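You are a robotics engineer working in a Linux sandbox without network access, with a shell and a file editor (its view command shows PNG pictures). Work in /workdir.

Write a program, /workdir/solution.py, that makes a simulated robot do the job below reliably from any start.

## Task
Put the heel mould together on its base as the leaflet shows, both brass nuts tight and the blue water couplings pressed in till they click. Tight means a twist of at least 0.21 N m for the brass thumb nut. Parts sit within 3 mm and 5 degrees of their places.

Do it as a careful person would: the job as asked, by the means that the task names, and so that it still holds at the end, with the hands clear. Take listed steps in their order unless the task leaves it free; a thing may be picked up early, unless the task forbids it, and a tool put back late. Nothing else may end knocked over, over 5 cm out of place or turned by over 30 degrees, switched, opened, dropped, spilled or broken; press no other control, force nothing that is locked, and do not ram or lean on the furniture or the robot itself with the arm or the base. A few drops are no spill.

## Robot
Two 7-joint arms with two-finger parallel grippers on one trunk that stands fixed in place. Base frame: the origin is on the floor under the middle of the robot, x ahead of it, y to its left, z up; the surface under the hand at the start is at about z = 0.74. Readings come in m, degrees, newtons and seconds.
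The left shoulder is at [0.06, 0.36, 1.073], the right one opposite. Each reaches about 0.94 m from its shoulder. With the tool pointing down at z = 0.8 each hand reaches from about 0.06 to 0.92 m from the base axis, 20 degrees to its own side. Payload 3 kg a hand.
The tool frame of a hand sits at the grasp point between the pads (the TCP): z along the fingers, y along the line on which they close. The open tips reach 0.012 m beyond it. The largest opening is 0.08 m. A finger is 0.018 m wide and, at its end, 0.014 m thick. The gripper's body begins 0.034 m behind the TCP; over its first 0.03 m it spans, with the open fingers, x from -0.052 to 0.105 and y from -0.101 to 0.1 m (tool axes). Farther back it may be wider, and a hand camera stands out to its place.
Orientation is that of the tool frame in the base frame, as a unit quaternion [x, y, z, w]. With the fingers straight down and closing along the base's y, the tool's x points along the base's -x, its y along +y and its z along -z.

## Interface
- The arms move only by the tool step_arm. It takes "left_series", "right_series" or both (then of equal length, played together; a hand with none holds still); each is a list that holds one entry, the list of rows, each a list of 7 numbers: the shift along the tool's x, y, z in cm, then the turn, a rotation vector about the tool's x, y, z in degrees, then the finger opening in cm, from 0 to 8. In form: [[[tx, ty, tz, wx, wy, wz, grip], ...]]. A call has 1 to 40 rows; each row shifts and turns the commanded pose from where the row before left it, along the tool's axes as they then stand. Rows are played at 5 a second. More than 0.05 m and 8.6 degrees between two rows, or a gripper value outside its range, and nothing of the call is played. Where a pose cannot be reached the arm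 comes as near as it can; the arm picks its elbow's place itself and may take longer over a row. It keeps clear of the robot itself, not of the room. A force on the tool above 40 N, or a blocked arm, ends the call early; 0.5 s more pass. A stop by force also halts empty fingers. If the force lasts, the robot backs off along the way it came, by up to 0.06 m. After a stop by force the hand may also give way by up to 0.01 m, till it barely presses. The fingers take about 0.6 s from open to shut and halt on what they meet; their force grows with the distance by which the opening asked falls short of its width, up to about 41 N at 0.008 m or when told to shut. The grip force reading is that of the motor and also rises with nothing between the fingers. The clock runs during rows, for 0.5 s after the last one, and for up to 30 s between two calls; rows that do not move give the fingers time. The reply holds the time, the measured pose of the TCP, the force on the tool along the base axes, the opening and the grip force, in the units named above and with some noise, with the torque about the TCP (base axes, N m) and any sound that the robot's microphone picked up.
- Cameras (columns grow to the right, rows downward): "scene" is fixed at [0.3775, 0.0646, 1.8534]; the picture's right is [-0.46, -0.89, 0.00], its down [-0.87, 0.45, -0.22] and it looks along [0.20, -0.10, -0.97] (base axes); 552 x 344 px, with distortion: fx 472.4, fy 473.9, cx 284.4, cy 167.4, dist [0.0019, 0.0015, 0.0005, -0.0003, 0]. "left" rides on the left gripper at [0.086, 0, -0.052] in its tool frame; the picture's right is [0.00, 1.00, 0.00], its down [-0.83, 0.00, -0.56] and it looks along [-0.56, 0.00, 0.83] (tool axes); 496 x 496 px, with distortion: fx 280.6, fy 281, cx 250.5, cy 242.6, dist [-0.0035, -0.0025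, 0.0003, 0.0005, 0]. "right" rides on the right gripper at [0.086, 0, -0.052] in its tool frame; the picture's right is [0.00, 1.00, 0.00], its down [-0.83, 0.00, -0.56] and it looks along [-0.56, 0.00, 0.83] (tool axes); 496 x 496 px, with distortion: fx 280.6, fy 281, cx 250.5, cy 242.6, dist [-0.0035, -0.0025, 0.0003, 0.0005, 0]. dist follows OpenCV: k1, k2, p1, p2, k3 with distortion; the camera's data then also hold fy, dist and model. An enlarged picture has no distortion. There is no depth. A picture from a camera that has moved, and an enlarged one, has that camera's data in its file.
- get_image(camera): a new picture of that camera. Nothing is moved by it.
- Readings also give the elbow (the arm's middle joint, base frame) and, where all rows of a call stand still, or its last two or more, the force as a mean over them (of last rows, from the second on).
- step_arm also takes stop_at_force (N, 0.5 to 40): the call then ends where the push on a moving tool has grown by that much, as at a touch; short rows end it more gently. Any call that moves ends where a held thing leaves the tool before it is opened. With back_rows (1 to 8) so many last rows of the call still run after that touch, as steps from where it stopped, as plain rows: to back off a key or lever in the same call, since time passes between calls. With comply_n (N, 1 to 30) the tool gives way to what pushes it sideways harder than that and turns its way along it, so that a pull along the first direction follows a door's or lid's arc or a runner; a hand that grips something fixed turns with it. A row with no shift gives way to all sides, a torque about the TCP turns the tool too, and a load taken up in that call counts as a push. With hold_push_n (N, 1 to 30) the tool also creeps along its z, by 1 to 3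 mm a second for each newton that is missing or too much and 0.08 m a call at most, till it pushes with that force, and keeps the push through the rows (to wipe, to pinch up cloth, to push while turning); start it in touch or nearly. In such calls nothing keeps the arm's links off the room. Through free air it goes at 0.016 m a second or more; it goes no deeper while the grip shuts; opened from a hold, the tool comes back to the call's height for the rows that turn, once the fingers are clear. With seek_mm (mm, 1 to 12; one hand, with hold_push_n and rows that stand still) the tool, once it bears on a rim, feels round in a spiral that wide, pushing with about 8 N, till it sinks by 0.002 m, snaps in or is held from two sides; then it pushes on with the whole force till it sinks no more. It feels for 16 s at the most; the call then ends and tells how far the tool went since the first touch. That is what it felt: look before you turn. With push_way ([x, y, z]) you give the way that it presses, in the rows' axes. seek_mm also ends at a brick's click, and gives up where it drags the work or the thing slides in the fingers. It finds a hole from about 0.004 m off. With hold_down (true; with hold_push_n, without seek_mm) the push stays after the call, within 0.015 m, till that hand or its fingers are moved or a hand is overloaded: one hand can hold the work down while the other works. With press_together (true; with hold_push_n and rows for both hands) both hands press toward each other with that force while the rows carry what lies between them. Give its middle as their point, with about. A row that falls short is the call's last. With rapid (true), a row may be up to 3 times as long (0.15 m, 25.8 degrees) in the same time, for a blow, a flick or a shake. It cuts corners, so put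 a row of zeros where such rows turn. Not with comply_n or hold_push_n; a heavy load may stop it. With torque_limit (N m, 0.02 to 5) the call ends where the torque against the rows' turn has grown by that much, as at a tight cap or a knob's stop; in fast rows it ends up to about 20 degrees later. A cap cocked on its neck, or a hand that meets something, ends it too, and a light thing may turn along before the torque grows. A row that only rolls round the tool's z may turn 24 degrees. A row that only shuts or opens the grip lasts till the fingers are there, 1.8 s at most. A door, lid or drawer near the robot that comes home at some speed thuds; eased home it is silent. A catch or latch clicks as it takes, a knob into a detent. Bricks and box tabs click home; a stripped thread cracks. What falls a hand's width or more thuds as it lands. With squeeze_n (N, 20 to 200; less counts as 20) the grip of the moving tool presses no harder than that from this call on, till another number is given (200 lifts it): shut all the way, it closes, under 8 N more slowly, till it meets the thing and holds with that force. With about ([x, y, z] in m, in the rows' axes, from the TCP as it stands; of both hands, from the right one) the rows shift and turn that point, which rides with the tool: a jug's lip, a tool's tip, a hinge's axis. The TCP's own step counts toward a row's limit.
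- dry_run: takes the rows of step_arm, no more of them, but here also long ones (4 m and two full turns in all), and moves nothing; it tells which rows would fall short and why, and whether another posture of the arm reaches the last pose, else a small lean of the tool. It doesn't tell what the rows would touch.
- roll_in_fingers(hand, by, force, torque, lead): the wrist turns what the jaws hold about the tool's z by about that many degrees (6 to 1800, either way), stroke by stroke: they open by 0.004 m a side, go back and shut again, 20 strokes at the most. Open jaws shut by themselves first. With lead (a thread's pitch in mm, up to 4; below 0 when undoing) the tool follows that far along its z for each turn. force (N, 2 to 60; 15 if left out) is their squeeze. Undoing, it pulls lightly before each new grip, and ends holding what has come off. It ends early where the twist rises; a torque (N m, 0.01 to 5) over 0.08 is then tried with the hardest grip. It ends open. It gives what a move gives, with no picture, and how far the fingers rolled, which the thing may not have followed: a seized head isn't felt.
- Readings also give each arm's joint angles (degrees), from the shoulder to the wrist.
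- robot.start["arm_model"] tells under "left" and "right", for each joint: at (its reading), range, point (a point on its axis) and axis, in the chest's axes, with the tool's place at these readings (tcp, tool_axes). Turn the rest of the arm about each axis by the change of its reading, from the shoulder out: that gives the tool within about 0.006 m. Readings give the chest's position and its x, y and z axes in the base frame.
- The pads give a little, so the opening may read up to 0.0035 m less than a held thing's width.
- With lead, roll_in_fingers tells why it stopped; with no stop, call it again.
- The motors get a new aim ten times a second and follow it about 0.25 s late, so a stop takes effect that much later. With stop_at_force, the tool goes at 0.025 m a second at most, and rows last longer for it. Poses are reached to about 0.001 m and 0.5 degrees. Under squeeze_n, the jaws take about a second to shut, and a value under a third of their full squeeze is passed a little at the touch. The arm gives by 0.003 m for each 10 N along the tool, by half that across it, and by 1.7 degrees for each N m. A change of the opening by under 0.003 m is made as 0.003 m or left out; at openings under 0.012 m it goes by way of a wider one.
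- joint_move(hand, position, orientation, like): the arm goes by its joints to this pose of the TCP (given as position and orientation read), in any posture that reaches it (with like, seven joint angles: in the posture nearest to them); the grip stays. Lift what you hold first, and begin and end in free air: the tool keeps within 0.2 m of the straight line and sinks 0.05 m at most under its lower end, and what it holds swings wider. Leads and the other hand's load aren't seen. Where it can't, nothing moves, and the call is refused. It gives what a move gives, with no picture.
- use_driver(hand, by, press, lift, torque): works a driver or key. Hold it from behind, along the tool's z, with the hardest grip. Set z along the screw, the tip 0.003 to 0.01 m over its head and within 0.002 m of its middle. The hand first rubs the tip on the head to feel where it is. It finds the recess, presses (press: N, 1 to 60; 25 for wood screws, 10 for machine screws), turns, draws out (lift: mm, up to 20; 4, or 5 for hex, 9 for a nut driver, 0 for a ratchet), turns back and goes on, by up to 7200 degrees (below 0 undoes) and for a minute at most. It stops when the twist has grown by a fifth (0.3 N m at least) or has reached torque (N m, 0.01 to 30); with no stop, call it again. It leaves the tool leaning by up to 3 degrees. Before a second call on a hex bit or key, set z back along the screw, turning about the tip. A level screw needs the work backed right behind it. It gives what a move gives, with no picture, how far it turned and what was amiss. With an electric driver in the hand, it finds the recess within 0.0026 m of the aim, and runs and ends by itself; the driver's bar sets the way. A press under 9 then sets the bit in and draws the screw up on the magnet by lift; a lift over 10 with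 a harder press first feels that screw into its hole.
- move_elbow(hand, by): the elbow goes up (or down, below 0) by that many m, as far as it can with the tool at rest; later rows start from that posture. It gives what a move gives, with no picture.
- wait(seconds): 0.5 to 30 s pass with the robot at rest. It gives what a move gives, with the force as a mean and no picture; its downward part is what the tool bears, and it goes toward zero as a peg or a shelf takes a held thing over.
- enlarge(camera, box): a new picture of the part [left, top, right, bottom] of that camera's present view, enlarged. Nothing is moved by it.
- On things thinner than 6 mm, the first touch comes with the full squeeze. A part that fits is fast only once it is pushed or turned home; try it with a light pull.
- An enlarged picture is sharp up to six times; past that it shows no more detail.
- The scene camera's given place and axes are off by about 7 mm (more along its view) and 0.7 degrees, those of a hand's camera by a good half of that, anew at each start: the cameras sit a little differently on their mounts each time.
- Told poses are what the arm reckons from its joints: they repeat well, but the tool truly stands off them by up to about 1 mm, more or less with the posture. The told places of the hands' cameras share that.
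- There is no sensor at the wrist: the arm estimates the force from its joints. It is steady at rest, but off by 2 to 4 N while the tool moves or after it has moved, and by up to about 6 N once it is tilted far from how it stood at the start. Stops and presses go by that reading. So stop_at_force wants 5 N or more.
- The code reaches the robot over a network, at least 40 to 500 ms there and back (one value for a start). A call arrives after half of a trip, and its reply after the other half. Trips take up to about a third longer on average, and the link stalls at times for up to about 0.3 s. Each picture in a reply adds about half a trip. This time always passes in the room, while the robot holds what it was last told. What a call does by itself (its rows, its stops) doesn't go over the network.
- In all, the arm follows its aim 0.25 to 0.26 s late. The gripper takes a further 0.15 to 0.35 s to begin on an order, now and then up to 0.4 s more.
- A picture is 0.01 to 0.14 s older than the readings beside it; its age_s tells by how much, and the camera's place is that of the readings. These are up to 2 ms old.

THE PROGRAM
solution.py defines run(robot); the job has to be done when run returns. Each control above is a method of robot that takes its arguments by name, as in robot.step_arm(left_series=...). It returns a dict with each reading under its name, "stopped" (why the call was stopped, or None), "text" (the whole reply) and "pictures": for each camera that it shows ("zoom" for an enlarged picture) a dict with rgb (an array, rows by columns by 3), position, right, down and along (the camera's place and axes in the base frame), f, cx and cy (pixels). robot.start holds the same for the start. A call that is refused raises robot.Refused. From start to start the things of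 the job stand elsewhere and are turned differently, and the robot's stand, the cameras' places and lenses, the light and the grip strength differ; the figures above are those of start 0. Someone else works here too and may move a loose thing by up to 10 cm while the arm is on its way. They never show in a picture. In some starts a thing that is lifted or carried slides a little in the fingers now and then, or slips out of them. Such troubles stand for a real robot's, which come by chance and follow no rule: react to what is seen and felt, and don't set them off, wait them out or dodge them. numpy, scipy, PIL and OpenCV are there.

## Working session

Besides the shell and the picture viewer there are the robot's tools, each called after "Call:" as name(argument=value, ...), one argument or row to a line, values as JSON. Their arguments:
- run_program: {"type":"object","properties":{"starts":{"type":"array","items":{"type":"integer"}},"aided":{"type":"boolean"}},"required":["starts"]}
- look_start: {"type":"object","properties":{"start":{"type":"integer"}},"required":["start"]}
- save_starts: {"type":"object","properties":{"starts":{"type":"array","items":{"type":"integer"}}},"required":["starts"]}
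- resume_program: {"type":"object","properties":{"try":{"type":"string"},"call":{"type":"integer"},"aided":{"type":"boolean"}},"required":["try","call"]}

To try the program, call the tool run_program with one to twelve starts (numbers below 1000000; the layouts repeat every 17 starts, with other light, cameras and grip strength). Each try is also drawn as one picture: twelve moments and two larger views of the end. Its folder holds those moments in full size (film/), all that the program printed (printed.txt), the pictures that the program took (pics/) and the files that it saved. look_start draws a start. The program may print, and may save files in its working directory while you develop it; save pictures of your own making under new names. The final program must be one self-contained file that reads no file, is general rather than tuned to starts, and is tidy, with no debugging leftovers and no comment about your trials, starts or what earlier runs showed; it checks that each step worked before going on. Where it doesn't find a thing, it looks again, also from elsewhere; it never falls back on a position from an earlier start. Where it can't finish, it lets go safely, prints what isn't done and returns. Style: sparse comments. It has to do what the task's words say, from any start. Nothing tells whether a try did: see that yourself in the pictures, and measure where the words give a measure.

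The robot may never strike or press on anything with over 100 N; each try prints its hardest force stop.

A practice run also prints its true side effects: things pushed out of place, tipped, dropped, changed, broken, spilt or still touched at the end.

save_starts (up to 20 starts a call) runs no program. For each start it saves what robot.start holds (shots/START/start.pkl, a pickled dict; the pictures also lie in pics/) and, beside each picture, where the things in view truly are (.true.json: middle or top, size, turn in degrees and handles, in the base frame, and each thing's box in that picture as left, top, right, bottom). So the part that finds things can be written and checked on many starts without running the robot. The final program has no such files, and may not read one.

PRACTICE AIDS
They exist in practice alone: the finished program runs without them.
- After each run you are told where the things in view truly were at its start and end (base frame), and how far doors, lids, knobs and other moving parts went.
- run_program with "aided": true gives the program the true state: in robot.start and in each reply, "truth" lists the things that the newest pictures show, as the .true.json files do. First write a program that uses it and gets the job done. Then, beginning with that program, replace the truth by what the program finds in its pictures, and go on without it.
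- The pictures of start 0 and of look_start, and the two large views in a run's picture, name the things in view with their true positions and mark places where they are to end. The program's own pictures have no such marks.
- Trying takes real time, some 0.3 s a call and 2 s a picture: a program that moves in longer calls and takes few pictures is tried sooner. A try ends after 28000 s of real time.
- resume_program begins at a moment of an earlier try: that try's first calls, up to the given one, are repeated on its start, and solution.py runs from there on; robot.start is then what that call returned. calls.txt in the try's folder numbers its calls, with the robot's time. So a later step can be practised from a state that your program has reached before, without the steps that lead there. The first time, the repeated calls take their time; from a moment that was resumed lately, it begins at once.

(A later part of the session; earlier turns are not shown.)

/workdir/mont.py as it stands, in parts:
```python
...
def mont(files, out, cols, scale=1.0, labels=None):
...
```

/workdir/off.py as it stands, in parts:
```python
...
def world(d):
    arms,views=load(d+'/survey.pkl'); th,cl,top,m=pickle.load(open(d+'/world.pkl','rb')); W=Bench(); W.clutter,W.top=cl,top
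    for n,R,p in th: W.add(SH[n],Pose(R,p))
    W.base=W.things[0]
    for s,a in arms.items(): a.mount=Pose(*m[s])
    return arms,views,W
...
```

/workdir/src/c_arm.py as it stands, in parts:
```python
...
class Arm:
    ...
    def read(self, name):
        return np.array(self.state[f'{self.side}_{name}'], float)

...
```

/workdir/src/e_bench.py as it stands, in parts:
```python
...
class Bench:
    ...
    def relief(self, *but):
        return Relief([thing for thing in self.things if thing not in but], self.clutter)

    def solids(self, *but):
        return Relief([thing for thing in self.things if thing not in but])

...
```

```bash
cd /workdir && cat src/d_sight.py src/e_bench.py
```

```text
class Relief:
    """A map of the heights of things, in cells of a millimetre."""
    LOW, SIZE = np.array([0.1, -0.75]), (1050, 1500)

    def __init__(self, things=(), clutter=None):
        self.map = np.zeros(self.SIZE, np.float32)
        pieces = [thing.pose(piece) for thing in things for piece in thing.shape.pieces]
        for piece in sorted(pieces, key=lambda p: p[:, 2].max()):
            cells = ((piece[:, :2] - self.LOW) / MM * 8)[:, ::-1].astype(np.int32)
            cv2.fillConvexPoly(self.map, cv2.convexHull(cells), float(piece[:, 2].max() - TABLE), shift=3)
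        if clutter is not None:
            self.map = np.maximum(self.map, clutter)
        self.grown = {0: self.map}

    def cells(self, points):
        return tuple(np.clip((points[..., i] - self.LOW[i]) / MM + 0.5, 0, self.SIZE[i] - 1).astype(int) for i in (0, 1))

    def gap(self, points, margin=0):
        """How high the points are over whatever lies within the margin (mm) of them."""
        if margin not in self.grown:
            self.grown[margin] = cv2.dilate(self.map, disc(margin) if margin < 8 else np.ones((2 * margin + 1,) * 2, np.uint8))
        return points[..., 2] - TABLE - self.grown[margin][self.cells(points)]


Relief.BARE = Relief()


def disc(r):
    return (np.hypot(*np.mgrid[-r:r + 1, -r:r + 1]) <= r + 0.3).astype(np.uint8)


def materials(rgb):
    """For each pixel, how well its colour suits each kind of stuff."""
    r, g, b = cv2.split(np.log(cv2.GaussianBlur(rgb.astype(np.float32), (0, 0), 0.8) + 6))
    warm, cold = r - g, b - g
    hue, strength = np.degrees(np.arctan2(-cold, warm)), np.hypot(warm, cold)
    blue = ramp(cold + 0.45 * warm, 0.28, 0.4)
    mat = ramp(warm, -0.08, -0.15) * ramp(cold, 0.02, 0.08) * (1 - blue)
    grey = ramp(np.abs(warm), 0.16, 0.09) * ramp(np.abs(cold - 0.05), 0.32, 0.2)
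    usual = np.median(g[mat > 0.5]) if (mat > 0.5).sum() > 2000 else np.log(90)
    dark = np.maximum(grey * ramp(g - usual, 0.35, 0.0), ramp(g - usual, -0.5, -0.8) * ramp(cold, -0.25, -0.1) * (1 - blue))
    mat *= ramp(g - usual, -1.15, -0.85)
    brass = ramp(hue, 56, 64) * ramp(hue, 140, 120) * ramp(strength, 0.12, 0.3)
    copper = ramp(hue, 54, 46) * ramp(hue, -10, 8) * ramp(strength, 0.1, 0.22)
    wood = ramp(hue, 38, 46) * ramp(hue, 72, 64) * ramp(strength, 0.12, 0.22)
    return (np.stack([mat, grey, dark, brass, copper, blue, wood]) * 255).astype(np.uint8)


class View:
    """A picture of a hand camera, with what is needed to match models to it."""

    def __init__(self, picture, arm):
        self.arm, self.rgb = arm, picture['rgb']
        axes = np.transpose([picture['right'], picture['down'], picture['along']])
        self.told = Pose(Rotation.from_matrix(axes).as_matrix(), picture['position'])
        self.f, self.centre = picture['f'], np.array([picture['cx'], picture['cy']])
        self.size = np.array(self.rgb.shape[1::-1])
        self.log = cv2.GaussianBlur(np.log(self.rgb.astype(np.float32) + 14), (0, 0), 1.0)
        self.stuff = materials(self.rgb)
        self.hand = np.full(self.rgb.shape[:2], 9, np.float32)
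        for piece in hand_pieces(float(arm.read('gripper_width')))[:5]:
            self.cover((arm.lens @ arm.mount).local(piece))
        self.slopes = {}

    def cover(self, piece):
        """Notes that a convex piece, given in the camera's frame, hides what lies behind it."""
        front = np.maximum(piece, (-9, -9, 0.02))
        pixels = self.centre + self.f * (front[:, None, :2] + corners((-1.5, -1.5), (1.5, 1.5)) * MM) / front[:, None, 2:]
        hull = cv2.convexHull(pixels.reshape(-1, 2).astype(np.int32))
        self.hand = np.minimum(self.hand, cv2.fillConvexPoly(np.full_like(self.hand, 9), hull, float(front[:, 2].mean())))

    @property
    def camera(self):
        return self.told @ self.arm.mount

    def pixel(self, points, camera=None):
        q = (camera or self.camera).local(points)
        return self.centre + self.f * q[..., :2] / np.maximum(q[..., 2:], 0.01)

    def find(self, points):
        """The points' rows and columns, and which of them are in the picture and not behind the fingers."""
        q = self.camera.local(points).astype(np.float32)
        scale = self.f / np.maximum(q[..., 2], 0.01)
        col, row = ((q[..., i] * scale + (self.centre[i] + 0.5)).astype(np.int32) for i in (0, 1))
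        seen = (col > 3) & (row > 3) & (col < self.size[0] - 4) & (row < self.size[1] - 4)
        row, col = row * seen, col * seen
        return row, col, seen & (q[..., 2] < self.hand[row, col])

    def edges(self, slack):
        """For eight directions, how strong an edge runs that way within so many pixels."""
        if slack not in self.slopes:
            gx, gy = cv2.Sobel(self.log, cv2.CV_32F, 1, 0) / 8, cv2.Sobel(self.log, cv2.CV_32F, 0, 1) / 8
            a, b, total = (gx * gx - gy * gy).sum(2), (2 * gx * gy).sum(2), (gx * gx + gy * gy).sum(2)
            weight = ramp(np.sqrt(total), 0.02, 0.075) / np.maximum(total, 1e-9)
            maps = [ramp(-(a * np.cos(t) + b * np.sin(t)) * weight, 0.0, 0.9) * ramp(-(a * np.cos(t) + b * np.sin(t)) / np.maximum(total, 1e-9), 0.5, 0.8)
                    for t in np.arange(8) * np.pi / 4]
            self.slopes[slack] = np.stack([cv2.dilate((m * 255).astype(np.uint8), disc(slack)) for m in maps])
        return self.slopes[slack]


RAY = np.r_[0.5, 1, 1.7, 2.6, 4:30:2, 30:160:5] * MM


class Sight:
    """The edges and surface points of a thing that one view can show."""

    def __init__(self, shape, pose, view, relief=None, most=400):
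        self.view, eye = view, view.camera.p

        def exposed(points):
            ray = points[:, None] + unit(pose.local(eye) - points)[:, None] * RAY[RAY < 2 * shape.radius + 0.002, None]
            ok = ~shape.inside(ray, 0.15 * MM).any(1)
            if relief is not None:
                world = pose(points)
                ok &= (relief.gap(world[:, None] + unit(eye - world)[:, None] * RAY[4:, None]) > -MM).all(1)
                ok &= view.find(world)[2]
            return ok
        points, tangents = shape.outline(pose.local(eye))
        keep = np.flatnonzero(exposed(points))
        self.share = max(1.0, len(keep) / most)
        keep = keep[(np.arange(min(most, len(keep))) * self.share).astype(int)]
        self.points, self.tangents = points[keep], tangents[keep]
        facing = (unit(pose.local(eye) - shape.skin) * shape.normals).sum(1)
        mirror = (shape.stuff <= GREY) & (shape.normals @ pose.R[2] < 0.6)
        keep = np.flatnonzero((facing > 0.35) & ~mirror)[:most // 2]
        keep = keep[exposed(shape.skin[keep])]
        self.skin, self.stuff = shape.skin[keep], shape.stuff[keep]

    def match(self, pose, reach):
        """Searches across each edge: gives the points, the way across, how far off the edge lies and how clear it is."""
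        points, along = pose(self.points), self.tangents @ pose.R.T
        rays = points - self.view.camera.p
        across, pixel = unit(np.cross(rays, along)), np.linalg.norm(rays, axis=1).mean() / self.view.f
        reach = max(reach, 1.8 * pixel)
        steps = np.arange(-int(reach / pixel) - 2, int(reach / pixel) + 3) * pixel
        profile = 0
        for aside in (-1.5, 0, 1.5):
            at = self.view.pixel((points + along * aside * pixel)[:, None] + across[:, None] * steps[:, None]).astype(np.float32)
            profile = profile + cv2.remap(self.view.log, at[..., 0], at[..., 1], cv2.INTER_LINEAR, borderMode=cv2.BORDER_REPLICATE)
        slope = np.linalg.norm(profile[:, 2:] - profile[:, :-2], axis=2) / 6
        before, peak, after = slope[:, :-2], slope[:, 1:-1], slope[:, 2:]
        merit = np.minimum(peak, 0.1) * (peak > before) * (peak >= after) * np.exp(-(steps[2:-2] / reach) ** 2)
        best = np.arange(len(points)), merit.argmax(1)
        bend = np.minimum((before - 2 * peak + after)[best], -1e-9)
        miss = steps[2:-2][best[1]] + pixel * np.clip((before - after)[best] / bend / 2, -0.5, 0.5)
        clear = ramp(peak[best], 0.012, 0.05) * (merit[best] > 0) * self.view.find(points)[2]
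        return points, across, miss, clear


def sights(shape, pose, views, relief, most=400):
    near = [v for v in views if v.find(pose(shape.skin[:40]))[2].any() or shape.radius > 0.06]
    found = [Sight(shape, pose, view, relief, most) for view in near]
    return [s for s in found if len(s.points) >= 8]


def refine(shape, pose, views, relief, doubt, reaches=(2, 1.3, 0.8, 0.5), axes=np.eye(3)):
    """Pulls a pose onto the pictures' edges. doubt: how far off it may be, in mm along and degrees about the axes."""
    seen, pivot, moved = sights(shape, pose, views, relief), pose(shape.middle), np.zeros(6)
    frame = np.kron(np.eye(2), axes)
    prior = frame @ np.diag(1 / np.r_[np.multiply(doubt[:3], MM), np.radians(doubt[3:])] ** 2) @ frame.T
    for reach in reaches if seen else ():
        points, across, miss, clear = map(np.concatenate, zip(*(s.match(pose, reach * MM) for s in seen)))
        rows, step = np.c_[across, np.cross(points - pivot, across)], np.zeros(6)
        for _ in range(4):
            weight = clear / (1 + ((miss - rows @ step) / (max(0.15, reach / 3) * MM)) ** 2) / (0.5 * MM) ** 2
            step = np.linalg.solve(rows.T * weight @ rows + prior, rows.T * weight @ miss - prior @ moved)
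        pose, pivot, moved = pose.twisted(step, pivot), pivot + step[:3], moved + step
    return pose


class Verdict(collections.namedtuple('Verdict', 'edges colours weight')):
    @property
    def good(self):
        return self.edges > 0.42 and self.colours > 0.55


def judge(shape, pose, views, relief, slack=0.45):
    """The share of the edges and of the colours that the pictures bear out, and the weight of that evidence."""
    edges, colours, seen = [np.zeros(0)], [np.zeros(0)], sights(shape, pose, views, relief)
    for sight in seen:
        _, _, miss, clear = sight.match(pose, 2 * slack * MM)
        edges.append(clear * np.exp(-0.5 * (miss / (slack * MM)) ** 2))
        row, col, ok = sight.view.find(pose(sight.skin))
        colours.append(sight.view.stuff[sight.stuff, row, col][ok] / 255)
    edges, colours = np.concatenate(edges), np.concatenate(colours)
    edge, colour = edges.sum() / (len(edges) + 3), (colours.sum() + 1.5) / (len(colours) + 3)
    length = len(edges) * shape.pitch / max(1, len(seen))
    return Verdict(edge, colour, (edge - 0.3 + 0.6 * (colour - 0.75)) * np.sqrt(length))


def scan(shape, pose, shifts, views, relief, most=48):
    """A rough score of the pose under each of the shifts."""
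    edges, colours = np.zeros((2, 2, len(shifts)))
    centre = pose.shifted(shifts[len(shifts) // 2])
    for sight in sights(shape, centre, views, relief, most):
        view, points = sight.view, centre(sight.points)
        way = view.pixel(points + 1e-4 * sight.tangents @ pose.R.T) - view.pixel(points)
        bins = np.round(np.arctan2(way[:, 1], way[:, 0]) * 8 / np.pi).astype(int) % 8
        slack = int(np.clip(round(1.1 * MM * view.f / np.linalg.norm(centre.p - view.camera.p)), 1, 9))
        for total, points, maps, layer in ((edges, sight.points, view.edges(slack), bins),
                                           (colours, sight.skin, view.stuff, sight.stuff)):
            row, col, ok = view.find(pose(points) + shifts[:, None])
            total += (maps[layer, row, col] * ok).sum(1) / 255, ok.sum(1)
    return edges[0] / (edges[1] + most / 4) + 0.6 * (colours[0] + 1) / (colours[1] + 2)


CELL = 2 * MM
FLAT = (4, 4, 0.3, 0.1, 0.1, 6)
LOOSE = (3, 3, 3, 3, 3, 6)
COUNTS = {RACK: 2, PLATE: 1, PIN: 2, CAVITY: 4, LOCK: 2, SEAT: 2, PILLAR: 2, NUT: 2, SPRUE: 2, COUPLING: 2}
MAIN_STUFF = {CAVITY: GREY, SEAT: DARK, LOCK: BRASS, NUT: BRASS, SPRUE: COPPER, COUPLING: BLUE, PIN: DARK, PILLAR: GREY}


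class Thing:
    def __init__(self, shape, pose):
        self.shape, self.pose, self.slot = shape, pose, None

    @property
    def middle(self):
        return self.pose(self.shape.middle)


def from_above(views, layers, height):
    """The mean of the views' layers on a level plane, and how many views show each cell."""
    size = (Relief.SIZE[1] // 2, Relief.SIZE[0] // 2)
    total = np.zeros((*size[::-1], 2), np.float32)
    for view, (layer, valid) in zip(views, layers):
        camera = view.camera
        lens = np.c_[view.f * np.eye(3)[:, :2], np.r_[view.centre, 1]]
        H = lens @ np.c_[camera.R[1] * CELL, camera.R[0] * CELL, camera.local(np.r_[Relief.LOW, TABLE + height * MM])]
        total += cv2.warpPerspective(np.dstack([layer * valid, valid]).astype(np.float32), H, size, flags=cv2.WARP_INVERSE_MAP | cv2.INTER_LINEAR)
    return total[..., 0] / np.maximum(total[..., 1], 0.5), total[..., 1]


def tints(views, stuff):
    return [(view.stuff[stuff] / 255, view.hand > 1) for view in views]


def peaks(image, apart, least, most=30):
    """The places (in m) of the highest local maxima of a map made by from_above."""
    rows, cols = np.nonzero((image >= cv2.dilate(image, disc(apart))) & (image > least))
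    found = []
    for i in np.argsort(-image[rows, cols]):
        place = Relief.LOW + CELL * np.array([rows[i], cols[i]])
        if len(found) < most and all(np.linalg.norm(place - other) > apart * CELL for other in found):
            found.append(place)
    return found


def slabs(views, stuff, width, length, height, yaws, most):
    """Rough poses of oblongs of one colour on the mat."""
    tint, mat = from_above(views, tints(views, stuff), height)[0], from_above(views, tints(views, MAT), height)[0]
    half = int(np.hypot(width, length) / 4 + 12)
    cells, scores = grid(range(-half, half + 1), range(-half, half + 1), [0]) * 2, []
    for yaw in yaws:
        out = (np.abs(cells @ turn(Z, yaw))[:, :2] - (width / 2, length / 2)).max(1).reshape(2 * half + 1, -1)
        inner, halo = (out < 0) / (out < 0).sum(), ((out > 2) & (out < 16)) / ((out > 2) & (out < 16)).sum()
        scores.append(cv2.filter2D(tint, -1, inner - halo) + 0.3 * cv2.filter2D(mat, -1, halo - inner))
    found = peaks(np.max(scores, 0), 30, 0.4, most)
    return [Pose(turn(Z, yaws[np.argmax(np.array(scores)[(slice(None), *np.round((p - Relief.LOW) / CELL).astype(int))])]), (*p, TABLE))
            for p in found]


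def square(reach, step, heights=(0,)):
    ticks = np.arange(-int(reach / step), int(reach / step) + 1) * step
    return grid(ticks, ticks, heights) * MM


def settle(shape, pose, views, relief, reach=6, turns=(0,), doubt=FLAT):
    """A search about a rough pose, then a fine fit."""
    shifts, tries = square(reach, 1.5 if reach < 10 else 2), []
    for degrees in turns:
        turned = pose.turned(turn(Z, degrees), pose(shape.middle))
        score = scan(shape, turned, shifts, views, relief, most=48 if shape.radius < 0.06 else 150)
        tries.append((score.max(), turned.shifted(shifts[score.argmax()])))
    return refine(shape, max(tries, key=lambda t: t[0])[1], views, relief, doubt)


def calibrate(views, base):
    """Finds how each camera truly sits on its hand, from where the base appears in its pictures."""
    arms, bare = list({view.arm.side: view.arm for view in views}.values()), Relief()
    views = [v for v in views if v.find(base(BASE.points))[2].mean() > 0.3]
    spread = np.tile([3, 3, 3, 6, 6, 6, 0.6, 0.6, 0.6], len(arms))

    def unpack(x):
        own = dict(zip(arms, x[3:].reshape(-1, 9) * MM))
        return (Pose(turn(Z, x[2]) @ first.R, first.p + (x[0] * MM, x[1] * MM, 0)),
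                {arm: Pose().twisted(own[arm][:6], np.zeros(3)) for arm in arms}, {arm: own[arm][6:] for arm in arms})

    def misses(x):
        pose, mounts, bias = unpack(x)
        off = np.concatenate([((v.pixel(pose(marks) + bias[v.arm], v.told @ mounts[v.arm]) - seen) * scale).ravel()
                              for v, marks, seen, scale in sightings]) / 0.4
        return np.r_[np.sign(off) * np.sqrt(4 * np.log1p(off ** 2 / 4)), x[3:] / spread]

    first, x = base, np.zeros(3 + len(spread))
    for reach, turns, doubt in ((16, (-2, 0, 2), (4, 4, 3, 0.4, 0.4, 2)), (4.5, (0,), (2, 2, 1, 0.2, 0.2, 1)),
                                (0, (0,), (1, 1, 0.5, 0.1, 0.1, 0.3))):
        sightings = []
        for view in views:
            pose = settle(BASE, base, [view], bare, reach, turns, doubt)
            if judge(BASE, pose, [view], bare, 0.7).edges > 0.4:
                shown = BASE.points[view.find(pose(BASE.points))[2]]
                marks = shown.mean(0) + np.outer((-1, 1), Y * shown[:, 1].std())
                scale = np.linalg.norm(pose(marks[0]) - view.camera.p) / view.f / MM
                sightings.append((view, marks, view.pixel(pose(marks)), scale))
        if min(sum(s[0].arm is arm for s in sightings) for arm in arms) < 4:
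            raise Trouble('the base is not seen well enough to calibrate the cameras')
        x = least_squares(misses, x).x
        base, mounts, _ = unpack(x)
        for arm in arms:
            arm.mount = mounts[arm]
    note('calibrate', len(sightings), len(views), x[3:].round(1), np.abs(misses(x)[:4 * len(sightings)]).mean() * 0.4)
    return base


def silhouette(view, things, grow=2):
    mask = np.zeros(view.rgb.shape[:2], np.uint8)
    for thing in things:
        for piece in thing.shape.pieces:
            points = thing.pose(piece)
            if view.camera.local(points)[:, 2].min() > 0.01:
                cv2.fillConvexPoly(mask, cv2.convexHull(view.pixel(points).astype(np.int32)), 1)
    depth = (view.camera.p[2] - TABLE) / max(0.3, -view.camera.R[2, 2])
    return cv2.dilate(mask, disc(min(20, int(grow * MM * view.f / depth) + 1))) > 0


def blends_in(thing, views, layers):
    """The share of a thing's surroundings that has its own colour."""
    around = [np.zeros(1)]
    for view, (layer, valid) in zip(views, layers):
        if view.find(thing.middle)[2]:
            around.append(layer[silhouette(view, [thing], 6) & ~silhouette(view, [thing], 2) & valid])
    return np.concatenate(around).mean()


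def best_views(views, point, most):
    """Those that show the point largest, and not at their rim."""
    around = point + corners((-8, -8, 0), (8, 8, 0)) * MM
    shown = [v for v in views if v.find(around)[2].all()]
    return sorted(shown, key=lambda v: np.linalg.norm(point - v.camera.p) / v.f)[:most]


class Bench:
    """What is known to stand on the table."""

    def __init__(self):
        self.things, self.base = [], None
        self.clutter = None
        self.top = np.ones((Relief.SIZE[0] // 2, Relief.SIZE[1] // 2), np.uint8)

    def add(self, shape, pose):
        self.things.append(Thing(shape, pose))
        return self.things[-1]

    def all(self, shape):
        return [thing for thing in self.things if thing.shape is shape]

    def missing(self):
        return [shape for shape, count in COUNTS.items() if len(self.all(shape)) < count]

    def relief(self, *but):
        return Relief([thing for thing in self.things if thing not in but], self.clutter)

    def solids(self, *but):
        return Relief([thing for thing in self.things if thing not in but])

    def overlaps(self, shape, pose, *but):
        skin = pose(shape.skin[:200])
        for thing in self.things:
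            if thing not in but and np.linalg.norm(thing.middle - skin[0]) < thing.shape.radius + 2 * shape.radius:
                if thing.shape.inside(thing.pose.local(skin), 1.2 * MM).mean() > 0.04:
                    return True
        return False

    def find_large(self, shape, views, yaws):
        """Adds the racks or the plate."""
        (width, length, _), height = np.ptp(shape.hull, axis=0) / MM, shape.boxes[0][1][2] / MM
        relief, found = self.solids(), []
        for pose in slabs(views, shape.stuff[0] if shape is RACK else GREY, width, length, height, yaws, 6):
            pose = settle(shape, pose, views, relief, 7, (-2, 0, 2))
            found.append((judge(shape, pose, views, relief, 0.7), pose))
        for verdict, pose in sorted(found, key=lambda f: -f[0].weight):
            if verdict.edges > 0.42 and len(self.all(shape)) < COUNTS[shape] and not self.overlaps(shape, pose):
                note('found', shape.name, pose.p.round(4), heading(pose.R[:, 0]), *verdict)
                self.add(shape, pose)

    def map_table(self, views):
        mat = from_above(views, tints(views, MAT), 0)[0] > 0.7
        _, labels, stats, _ = cv2.connectedComponentsWithStats(cv2.erode(mat.astype(np.uint8), disc(2)))
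        rows, cols = np.nonzero(labels == 1 + stats[1:, cv2.CC_STAT_AREA].argmax())
        self.top = cv2.fillConvexPoly(np.zeros_like(self.top), cv2.convexHull(np.c_[cols, rows].astype(np.int32)), 1)

    def on_table(self, points, margin=0):
        cells = np.clip(np.round((points[..., :2] - Relief.LOW) / CELL).astype(int), 0, np.array(self.top.shape) - 1)
        return (cv2.erode(self.top, disc(margin // 2)) if margin else self.top)[cells[..., 0], cells[..., 1]] > 0

    def map_clutter(self, views):
        """Whatever is not mat and not a known thing is taken to fill all the room that the pictures leave it."""
        layers = [(view.stuff[MAT] < 100, (view.hand > 1) & ~silhouette(view, self.things, 4)) for view in views]
        clutter, standing = np.zeros(self.top.shape, np.float32), None
        for height in range(5, 80, 10):
            share, count = from_above(views, layers, height)
            filled = cv2.morphologyEx(((share > 0.8) & (count > 0.9) & (self.top > 0)).astype(np.uint8), cv2.MORPH_OPEN, disc(3))
            standing = cv2.dilate(filled, disc(8)) if standing is None else standing
            clutter[(filled & standing) > 0] = (height + 10) * MM
        self.clutter = cv2.resize(clutter, Relief.SIZE[::-1], interpolation=cv2.INTER_NEAREST)

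    def identify(self, shape, spot, views, relief, rests, floors=(0,), reach=12, but=()):
        """The pose of a part near the spot that the pictures bear out best, with their verdict."""
        views, tries = best_views(views, np.r_[spot[:2], TABLE + 0.015 + max(floors) * MM], 4), []
        shifts = square(reach, 2, sorted(floors))
        for rest in rests if views else ():
            upright = abs(rest[2, 2]) > 0.99
            yaws = np.arange(0, shape.period if upright else 360, np.degrees(4.5 * MM / shape.radius))
            scored = []
            for yaw in yaws if len(yaws) else [0]:
                pose = shape.resting(turn(Z, yaw) @ rest, spot, TABLE)
                score = scan(shape, pose, shifts, views[:3], relief if max(floors) == 0 else Relief.BARE)
                scored += [(score[i], yaw, pose.shifted(shifts[i])) for i in np.argsort(-score)[:1 + 4 * (len(floors) > 1)]]
            chosen = []
            for score, yaw, pose in sorted(scored, key=lambda s: -s[0]):
                if score > 0.7 and len(chosen) < 3 and all(abs(wrap(yaw - other)) > 25 or len(floors) > 1 for other in chosen):
                    chosen.append(yaw)
                    raised = (pose(shape.hull)[:, 2].min() - TABLE) > 2 * MM
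                    pose = refine(shape, pose, views, relief, LOOSE if raised else FLAT)
                    if self.on_table(pose(shape.middle)) and not self.overlaps(shape, pose, *but):
                        verdict = judge(shape, pose, views, relief, 0.6)
                        tries.append((verdict._replace(weight=verdict.weight - 0.5 * (rest is not shape.rests[0])), pose))
        return max(tries, key=lambda t: t[0].weight, default=(Verdict(0, 0, -9), None))

    def find_parts(self, views):
        """Adds missing parts that the views show: on the mat first, then on top of other things."""
        for rack in self.all(RACK) if PILLAR in self.missing() else ():
            relief = self.solids()
            for end in (-1, 1):
                pose = rack.pose @ Pose(p=(0, end * 0.06, 0.004))
                seen = best_views(views, pose(PILLAR.middle), 5)
                if seen and not self.overlaps(PILLAR, pose, rack):
                    pose = refine(PILLAR, pose, seen, relief, (1, 1, 1, 1, 1, 1))
                    verdict = judge(PILLAR, pose, seen, relief, 0.7)
                    note('  pillar?', pose.p.round(4), *verdict)
                    if verdict.edges > 0.4 and PILLAR in self.missing():
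                        self.add(PILLAR, pose)
        for wide in (False, True):
            for shape in MAIN_STUFF:
                if shape in self.missing():
                    self.find_kind(shape, views, wide)

    def find_kind(self, shape, views, wide):
        stuff, relief = MAIN_STUFF[shape], self.solids()
        hiding = [t for t in self.things if not wide or t.shape is LEAFLET or (t.shape.stuff == stuff).mean() > 0.5]
        masks = [silhouette(view, hiding) for view in views]
        layers = [(view.stuff[stuff] / 255 * ~mask, (view.hand > 1) & ~mask) for view, mask in zip(views, masks)]
        tall, size = np.ptp(shape.hull[:, 2]) / MM, min(shape.radius, 0.03) / CELL
        heights = range(8, 130, 12) if wide else (12,) if shape is PILLAR else (0.9 * tall, 0.5 * tall)
        tints_ = [from_above(views, layers, height)[0] for height in heights]
        blobs = np.max([cv2.GaussianBlur(t, (0, 0), size / 3) - cv2.GaussianBlur(t, (0, 0), size * 1.2) * 1.5 for t in tints_], 0)
        found = []
        for spot in peaks(blobs * self.top, max(5, int(size / 2)), 0.12, 3 + 3 * (COUNTS[shape] - len(self.all(shape)))):
            options = [self.identify(shape, spot, views, relief, shape.rests if wide else shape.rests[:1])]
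            under = -relief.gap(np.r_[spot, TABLE] + square(8, 4)).min() / MM
            if wide and 3 < under < 120:
                options.append(self.identify(shape, spot, views, relief, shape.rests, np.arange(max(3, under - 30), under + 3, 3), 10))
            verdict, pose = options[0]
            if not wide and verdict.weight > 0:
                options.append(self.identify(shape, pose(shape.middle), views, relief, shape.rests[1:], reach=8))
            verdict, pose = max(options, key=lambda t: t[0].weight)
            if pose is not None:
                found.append((verdict, pose))
        for verdict, pose in sorted(found, key=lambda f: -f[0].weight):
            if not self.overlaps(shape, pose):
                lost = blends_in(Thing(shape, pose), views, layers)
                good = verdict.good and verdict.weight > 2.2 and lost < 0.35 and shape in self.missing()
                note('found' if good else '  no', shape.name, pose(shape.middle).round(4), int(angle(pose.R[:, 2], Z)), *verdict, lost, wide)
                if good:
                    self.add(shape, pose)
```

```bash
cd /workdir && cat off.py t3.py t5.py dev.py e4.py par.sh build.sh; ls runs; ls runs/012_start34; cat runs/012_start34/calls.txt | head -20
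```

```text
"offline harness"
import pickle,glob,sys,time,json,re,os
for f in sorted(glob.glob('/workdir/src/[a-y]_*.py')): exec(compile(open(f).read(),f,'exec'))
from mont import mont
np.set_printoptions(suppress=True,linewidth=170)
def load(f):
    start,out,*rest=pickle.load(open(f,"rb")); globals()["BASE0"]=Pose(*rest); st=dict(start); arms={s:Arm(None,st,s) for s in ('left','right')}; views=[]
    for side,pic,state in out:
        st.update({k:v for k,v in state.items() if k!='pictures'}); views.append(View(pic,arms[side]))
    return arms,views
def draw(v,things,relief=None,k=2):
    im=cv2.resize((255*(v.rgb/255.)**0.75).astype(np.uint8),None,fx=k,fy=k)
    for sh,T in things:
        for s in sights(sh,T,[v],relief or Relief()):
            P=T(s.points); t=s.tangents@T.R.T*sh.pitch*MM*.3
            for a,b in zip(v.pixel(P-t),v.pixel(P+t)):
                cv2.line(im,tuple((((a+.5)*k-.5)*16).astype(int).tolist()),tuple((((b+.5)*k-.5)*16).astype(int).tolist()),(255,0,0),1,cv2.LINE_AA,4)
    return im[::-1,::-1].copy()
PAL=np.array([(40,70,110),(200,200,200),(70,40,70),(255,220,0),(255,80,30),(0,60,255),(150,110,70)])
def paint(v):
    s=v.stuff/255.; s=s*np.array([1,1,1.05,1,1,1,.9])[:,None,None]
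    im=(PAL[s.argmax(0)]*s.max(0).clip(0,1)[...,None]).astype(np.uint8); im[v.hand<9]=(0,120,0); return im[::-1,::-1].copy()
SH={s.name:s for s in (BASE,PLATE,CAVITY,PIN,LOCK,SEAT,PILLAR,NUT,SPRUE,COUPLING,RACK,LEAFLET)}
def world(d):
    arms,views=load(d+'/survey.pkl'); th,cl,top,m=pickle.load(open(d+'/world.pkl','rb')); W=Bench(); W.clutter,W.top=cl,top
    for n,R,p in th: W.add(SH[n],Pose(R,p))
    W.base=W.things[0]
    for s,a in arms.items(): a.mount=Pose(*m[s])
    return arms,views,W
def crops(views,P,things,n=3,half=45,relief=None):
    out=[]
    for v in best_views(views,np.array(P),n):
        im=draw(v,things,relief,4); u=(495-v.pixel(np.array(P)))*4
        out.append(cv2.getRectSubPix(im,(half*8,half*8),(float(u[0]),float(u[1]))))
    return out
exec(open('off.py').read())
arms,views=load(sys.argv[1]+'/survey.pkl')
t=time.time(); W=Bench(); W.map_table(views)
B=[BASE0]
base=calibrate(views,B[0]); W.base=W.add(BASE,base)
W.add(LEAFLET,settle(LEAFLET,base.shifted(X*.193),views,W.solids(),30,(-3,0,3)))
W.find_large(RACK,views,np.arange(0,180,5)); W.find_large(PLATE,views,np.arange(-20,21,2.5)); print(time.time()-t)
W.find_parts(views); print(time.time()-t,[s.name for s in W.missing()])
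W.map_clutter(views); print(time.time()-t)
m=W.relief().map; im=cv2.applyColorMap(np.clip(m*2200,0,255).astype(np.uint8),cv2.COLORMAP_TURBO)[...,::-1].copy(); im[cv2.resize(W.top,m.shape[::-1])==0]//=2
mont([im[::-1,::-1].copy()],'v/a.png',1,0.7)
pickle.dump(([(t.shape.name,t.pose.R,t.pose.p) for t in W.things],W.clutter,W.top,{s:(a.mount.R,a.mount.p) for s,a in arms.items()}),open(sys.argv[1]+'/world.pkl','wb'))
exec(open('off.py').read())
arms,v,W=world(sys.argv[1]); P=Planner(W,list(arms.values())); print(len(CLOUD))
def desc(T):
    z=T.R[:,2]; yaw=heading(T.R[:,1])-90; return f'yaw {wrap(yaw):.0f} lean {np.degrees(np.arcsin(T.R[2,0])):.0f} z {(T.p[2]-TABLE)*1e3:.0f}'
W.all(PLATE)[0].pose=Pose(np.eye(3),W.base.pose.p+(-.33,0,0))
for step in STEPS:
    todo=list(step)
    while todo:
        t0=time.time(); loose=[t for t in W.all(step[0].shape) if t.slot is None]
        M=[m for t in loose for m in P.into(t,todo)[:1]]
        if not M:
            if not loose: break
            th=loose[0]; slot=todo[0]; print('NO DIRECT',slot.name,th.middle.round(3),len(P.grasps(th)),round(time.time()-t0,1))
        else:
            m,slot=min(M,key=lambda m:m[0].cost); th=m.thing; g=m.grasp
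            print(slot.name,th.middle.round(3)[:2],g.arm.side,round(g.cost,1),round(m.cost,1),desc(g.pose),'>',desc(m.goal@(g.pose.inv()@squared(th.shape,th.pose)).inv()),round(time.time()-t0,1))
        th.pose,th.slot=P.goal(slot),slot; todo.remove(slot)


import pickle
LOG = []
_init = View.__init__
def _log(self, picture, arm):
    LOG.append((arm.side, picture, {k: v for k, v in arm.state.items() if k.startswith(arm.side)}))
    _init(self, picture, arm)
View.__init__ = _log

def run(robot):
    job=Job(robot); base,views=job.survey()
    pickle.dump((robot.start,LOG[-len(views):],base.R,base.p),open('survey.pkl','wb'))
#!/bin/bash
# par.sh script prefix starts... : runs two at a time, output in v/oN.txt
sc=$1; pre=$2; shift 2
printf "%s\n" "$@" | OMP_NUM_THREADS=1 xargs -P2 -I{} sh -c "python3 $sc runs/${pre}_start{} > v/o{}.txt 2>&1"
#!/bin/bash
cat src/[a-y]_*.py "$@" > solution.py
002_start1
003_start0
004_start0
005_start0
005_start1
005_start2
005_start3
005_start4
005_start5
005_start6
005_start7
005_start8
006_start10
006_start11
006_start12
006_start13
006_start14
006_start15
006_start16
006_start9
008_start0
009_start0
010_start0
011_start36
012_start34
012_start40
012_start42
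012_start46
012_start47
012_start49
calls.txt
film
film.png
pics
printed.txt
solution.py
survey.pkl
world.pkl
1 2.4 s step_arm
2 4.1 s step_arm
3 4.2 s enlarge
4 4.3 s enlarge
5 7.2 s step_arm
6 7.3 s enlarge
7 7.4 s enlarge
8 9.2 s step_arm
9 9.3 s enlarge
10 9.4 s enlarge
11 11.0 s step_arm
12 11.0 s enlarge
13 11.1 s enlarge
14 12.5 s step_arm
15 12.6 s enlarge
16 12.7 s enlarge
17 14.5 s step_arm
18 14.6 s enlarge
19 14.7 s enlarge
20 16.1 s step_arm
```

View /workdir/start0/pics/000_scene.png

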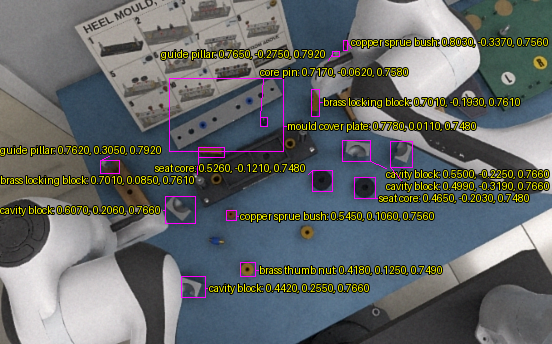

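```bash
cd /workdir && cat > t6.py <<'E'
exec(open('off.py').read())
ims=[]
for s in (34,40,42,46,47,49):
    arms,v,W=world(f'runs/012_start{s}')
    m=W.relief().map; im=cv2.applyColorMap(np.clip(m*2200,0,255).astype(np.uint8),cv2.COLORMAP_TURBO)[...,::-1].copy(); im[cv2.resize(W.top,m.shape[::-1])==0]//=2
    im[(W.clutter>0)&(W.solids().map==0)]//=np.array([1,2,1],np.uint8)
    ims.append(im[100:950,150:1350][::-1,::-1].copy())
mont(ims,'v/a.png',2,0.6)
E
python3 t6.py; cat mont.py
```

```text
import sys
from PIL import Image, ImageDraw
def mont(files, out, cols, scale=1.0, labels=None):
    ims=[Image.open(f).convert('RGB') if isinstance(f,str) else Image.fromarray(f) for f in files]
    ims=[i.resize((int(i.width*scale),int(i.height*scale)),Image.LANCZOS) for i in ims]
    w=max(i.width for i in ims);h=max(i.height for i in ims)
    rows=(len(ims)+cols-1)//cols
    M=Image.new('RGB',(w*cols,h*rows))
    d=ImageDraw.Draw(M)
    for k,i in enumerate(ims):
        M.paste(i,((k%cols)*w,(k//cols)*h))
        d.text(((k%cols)*w+3,(k//cols)*h+3),labels[k] if labels else (files[k][-28:] if isinstance(files[k],str) else str(k)),fill=(255,255,0))
    M.save(out)
if __name__=='__main__':
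    mont(sys.argv[4:],sys.argv[1],int(sys.argv[2]),float(sys.argv[3]))
```

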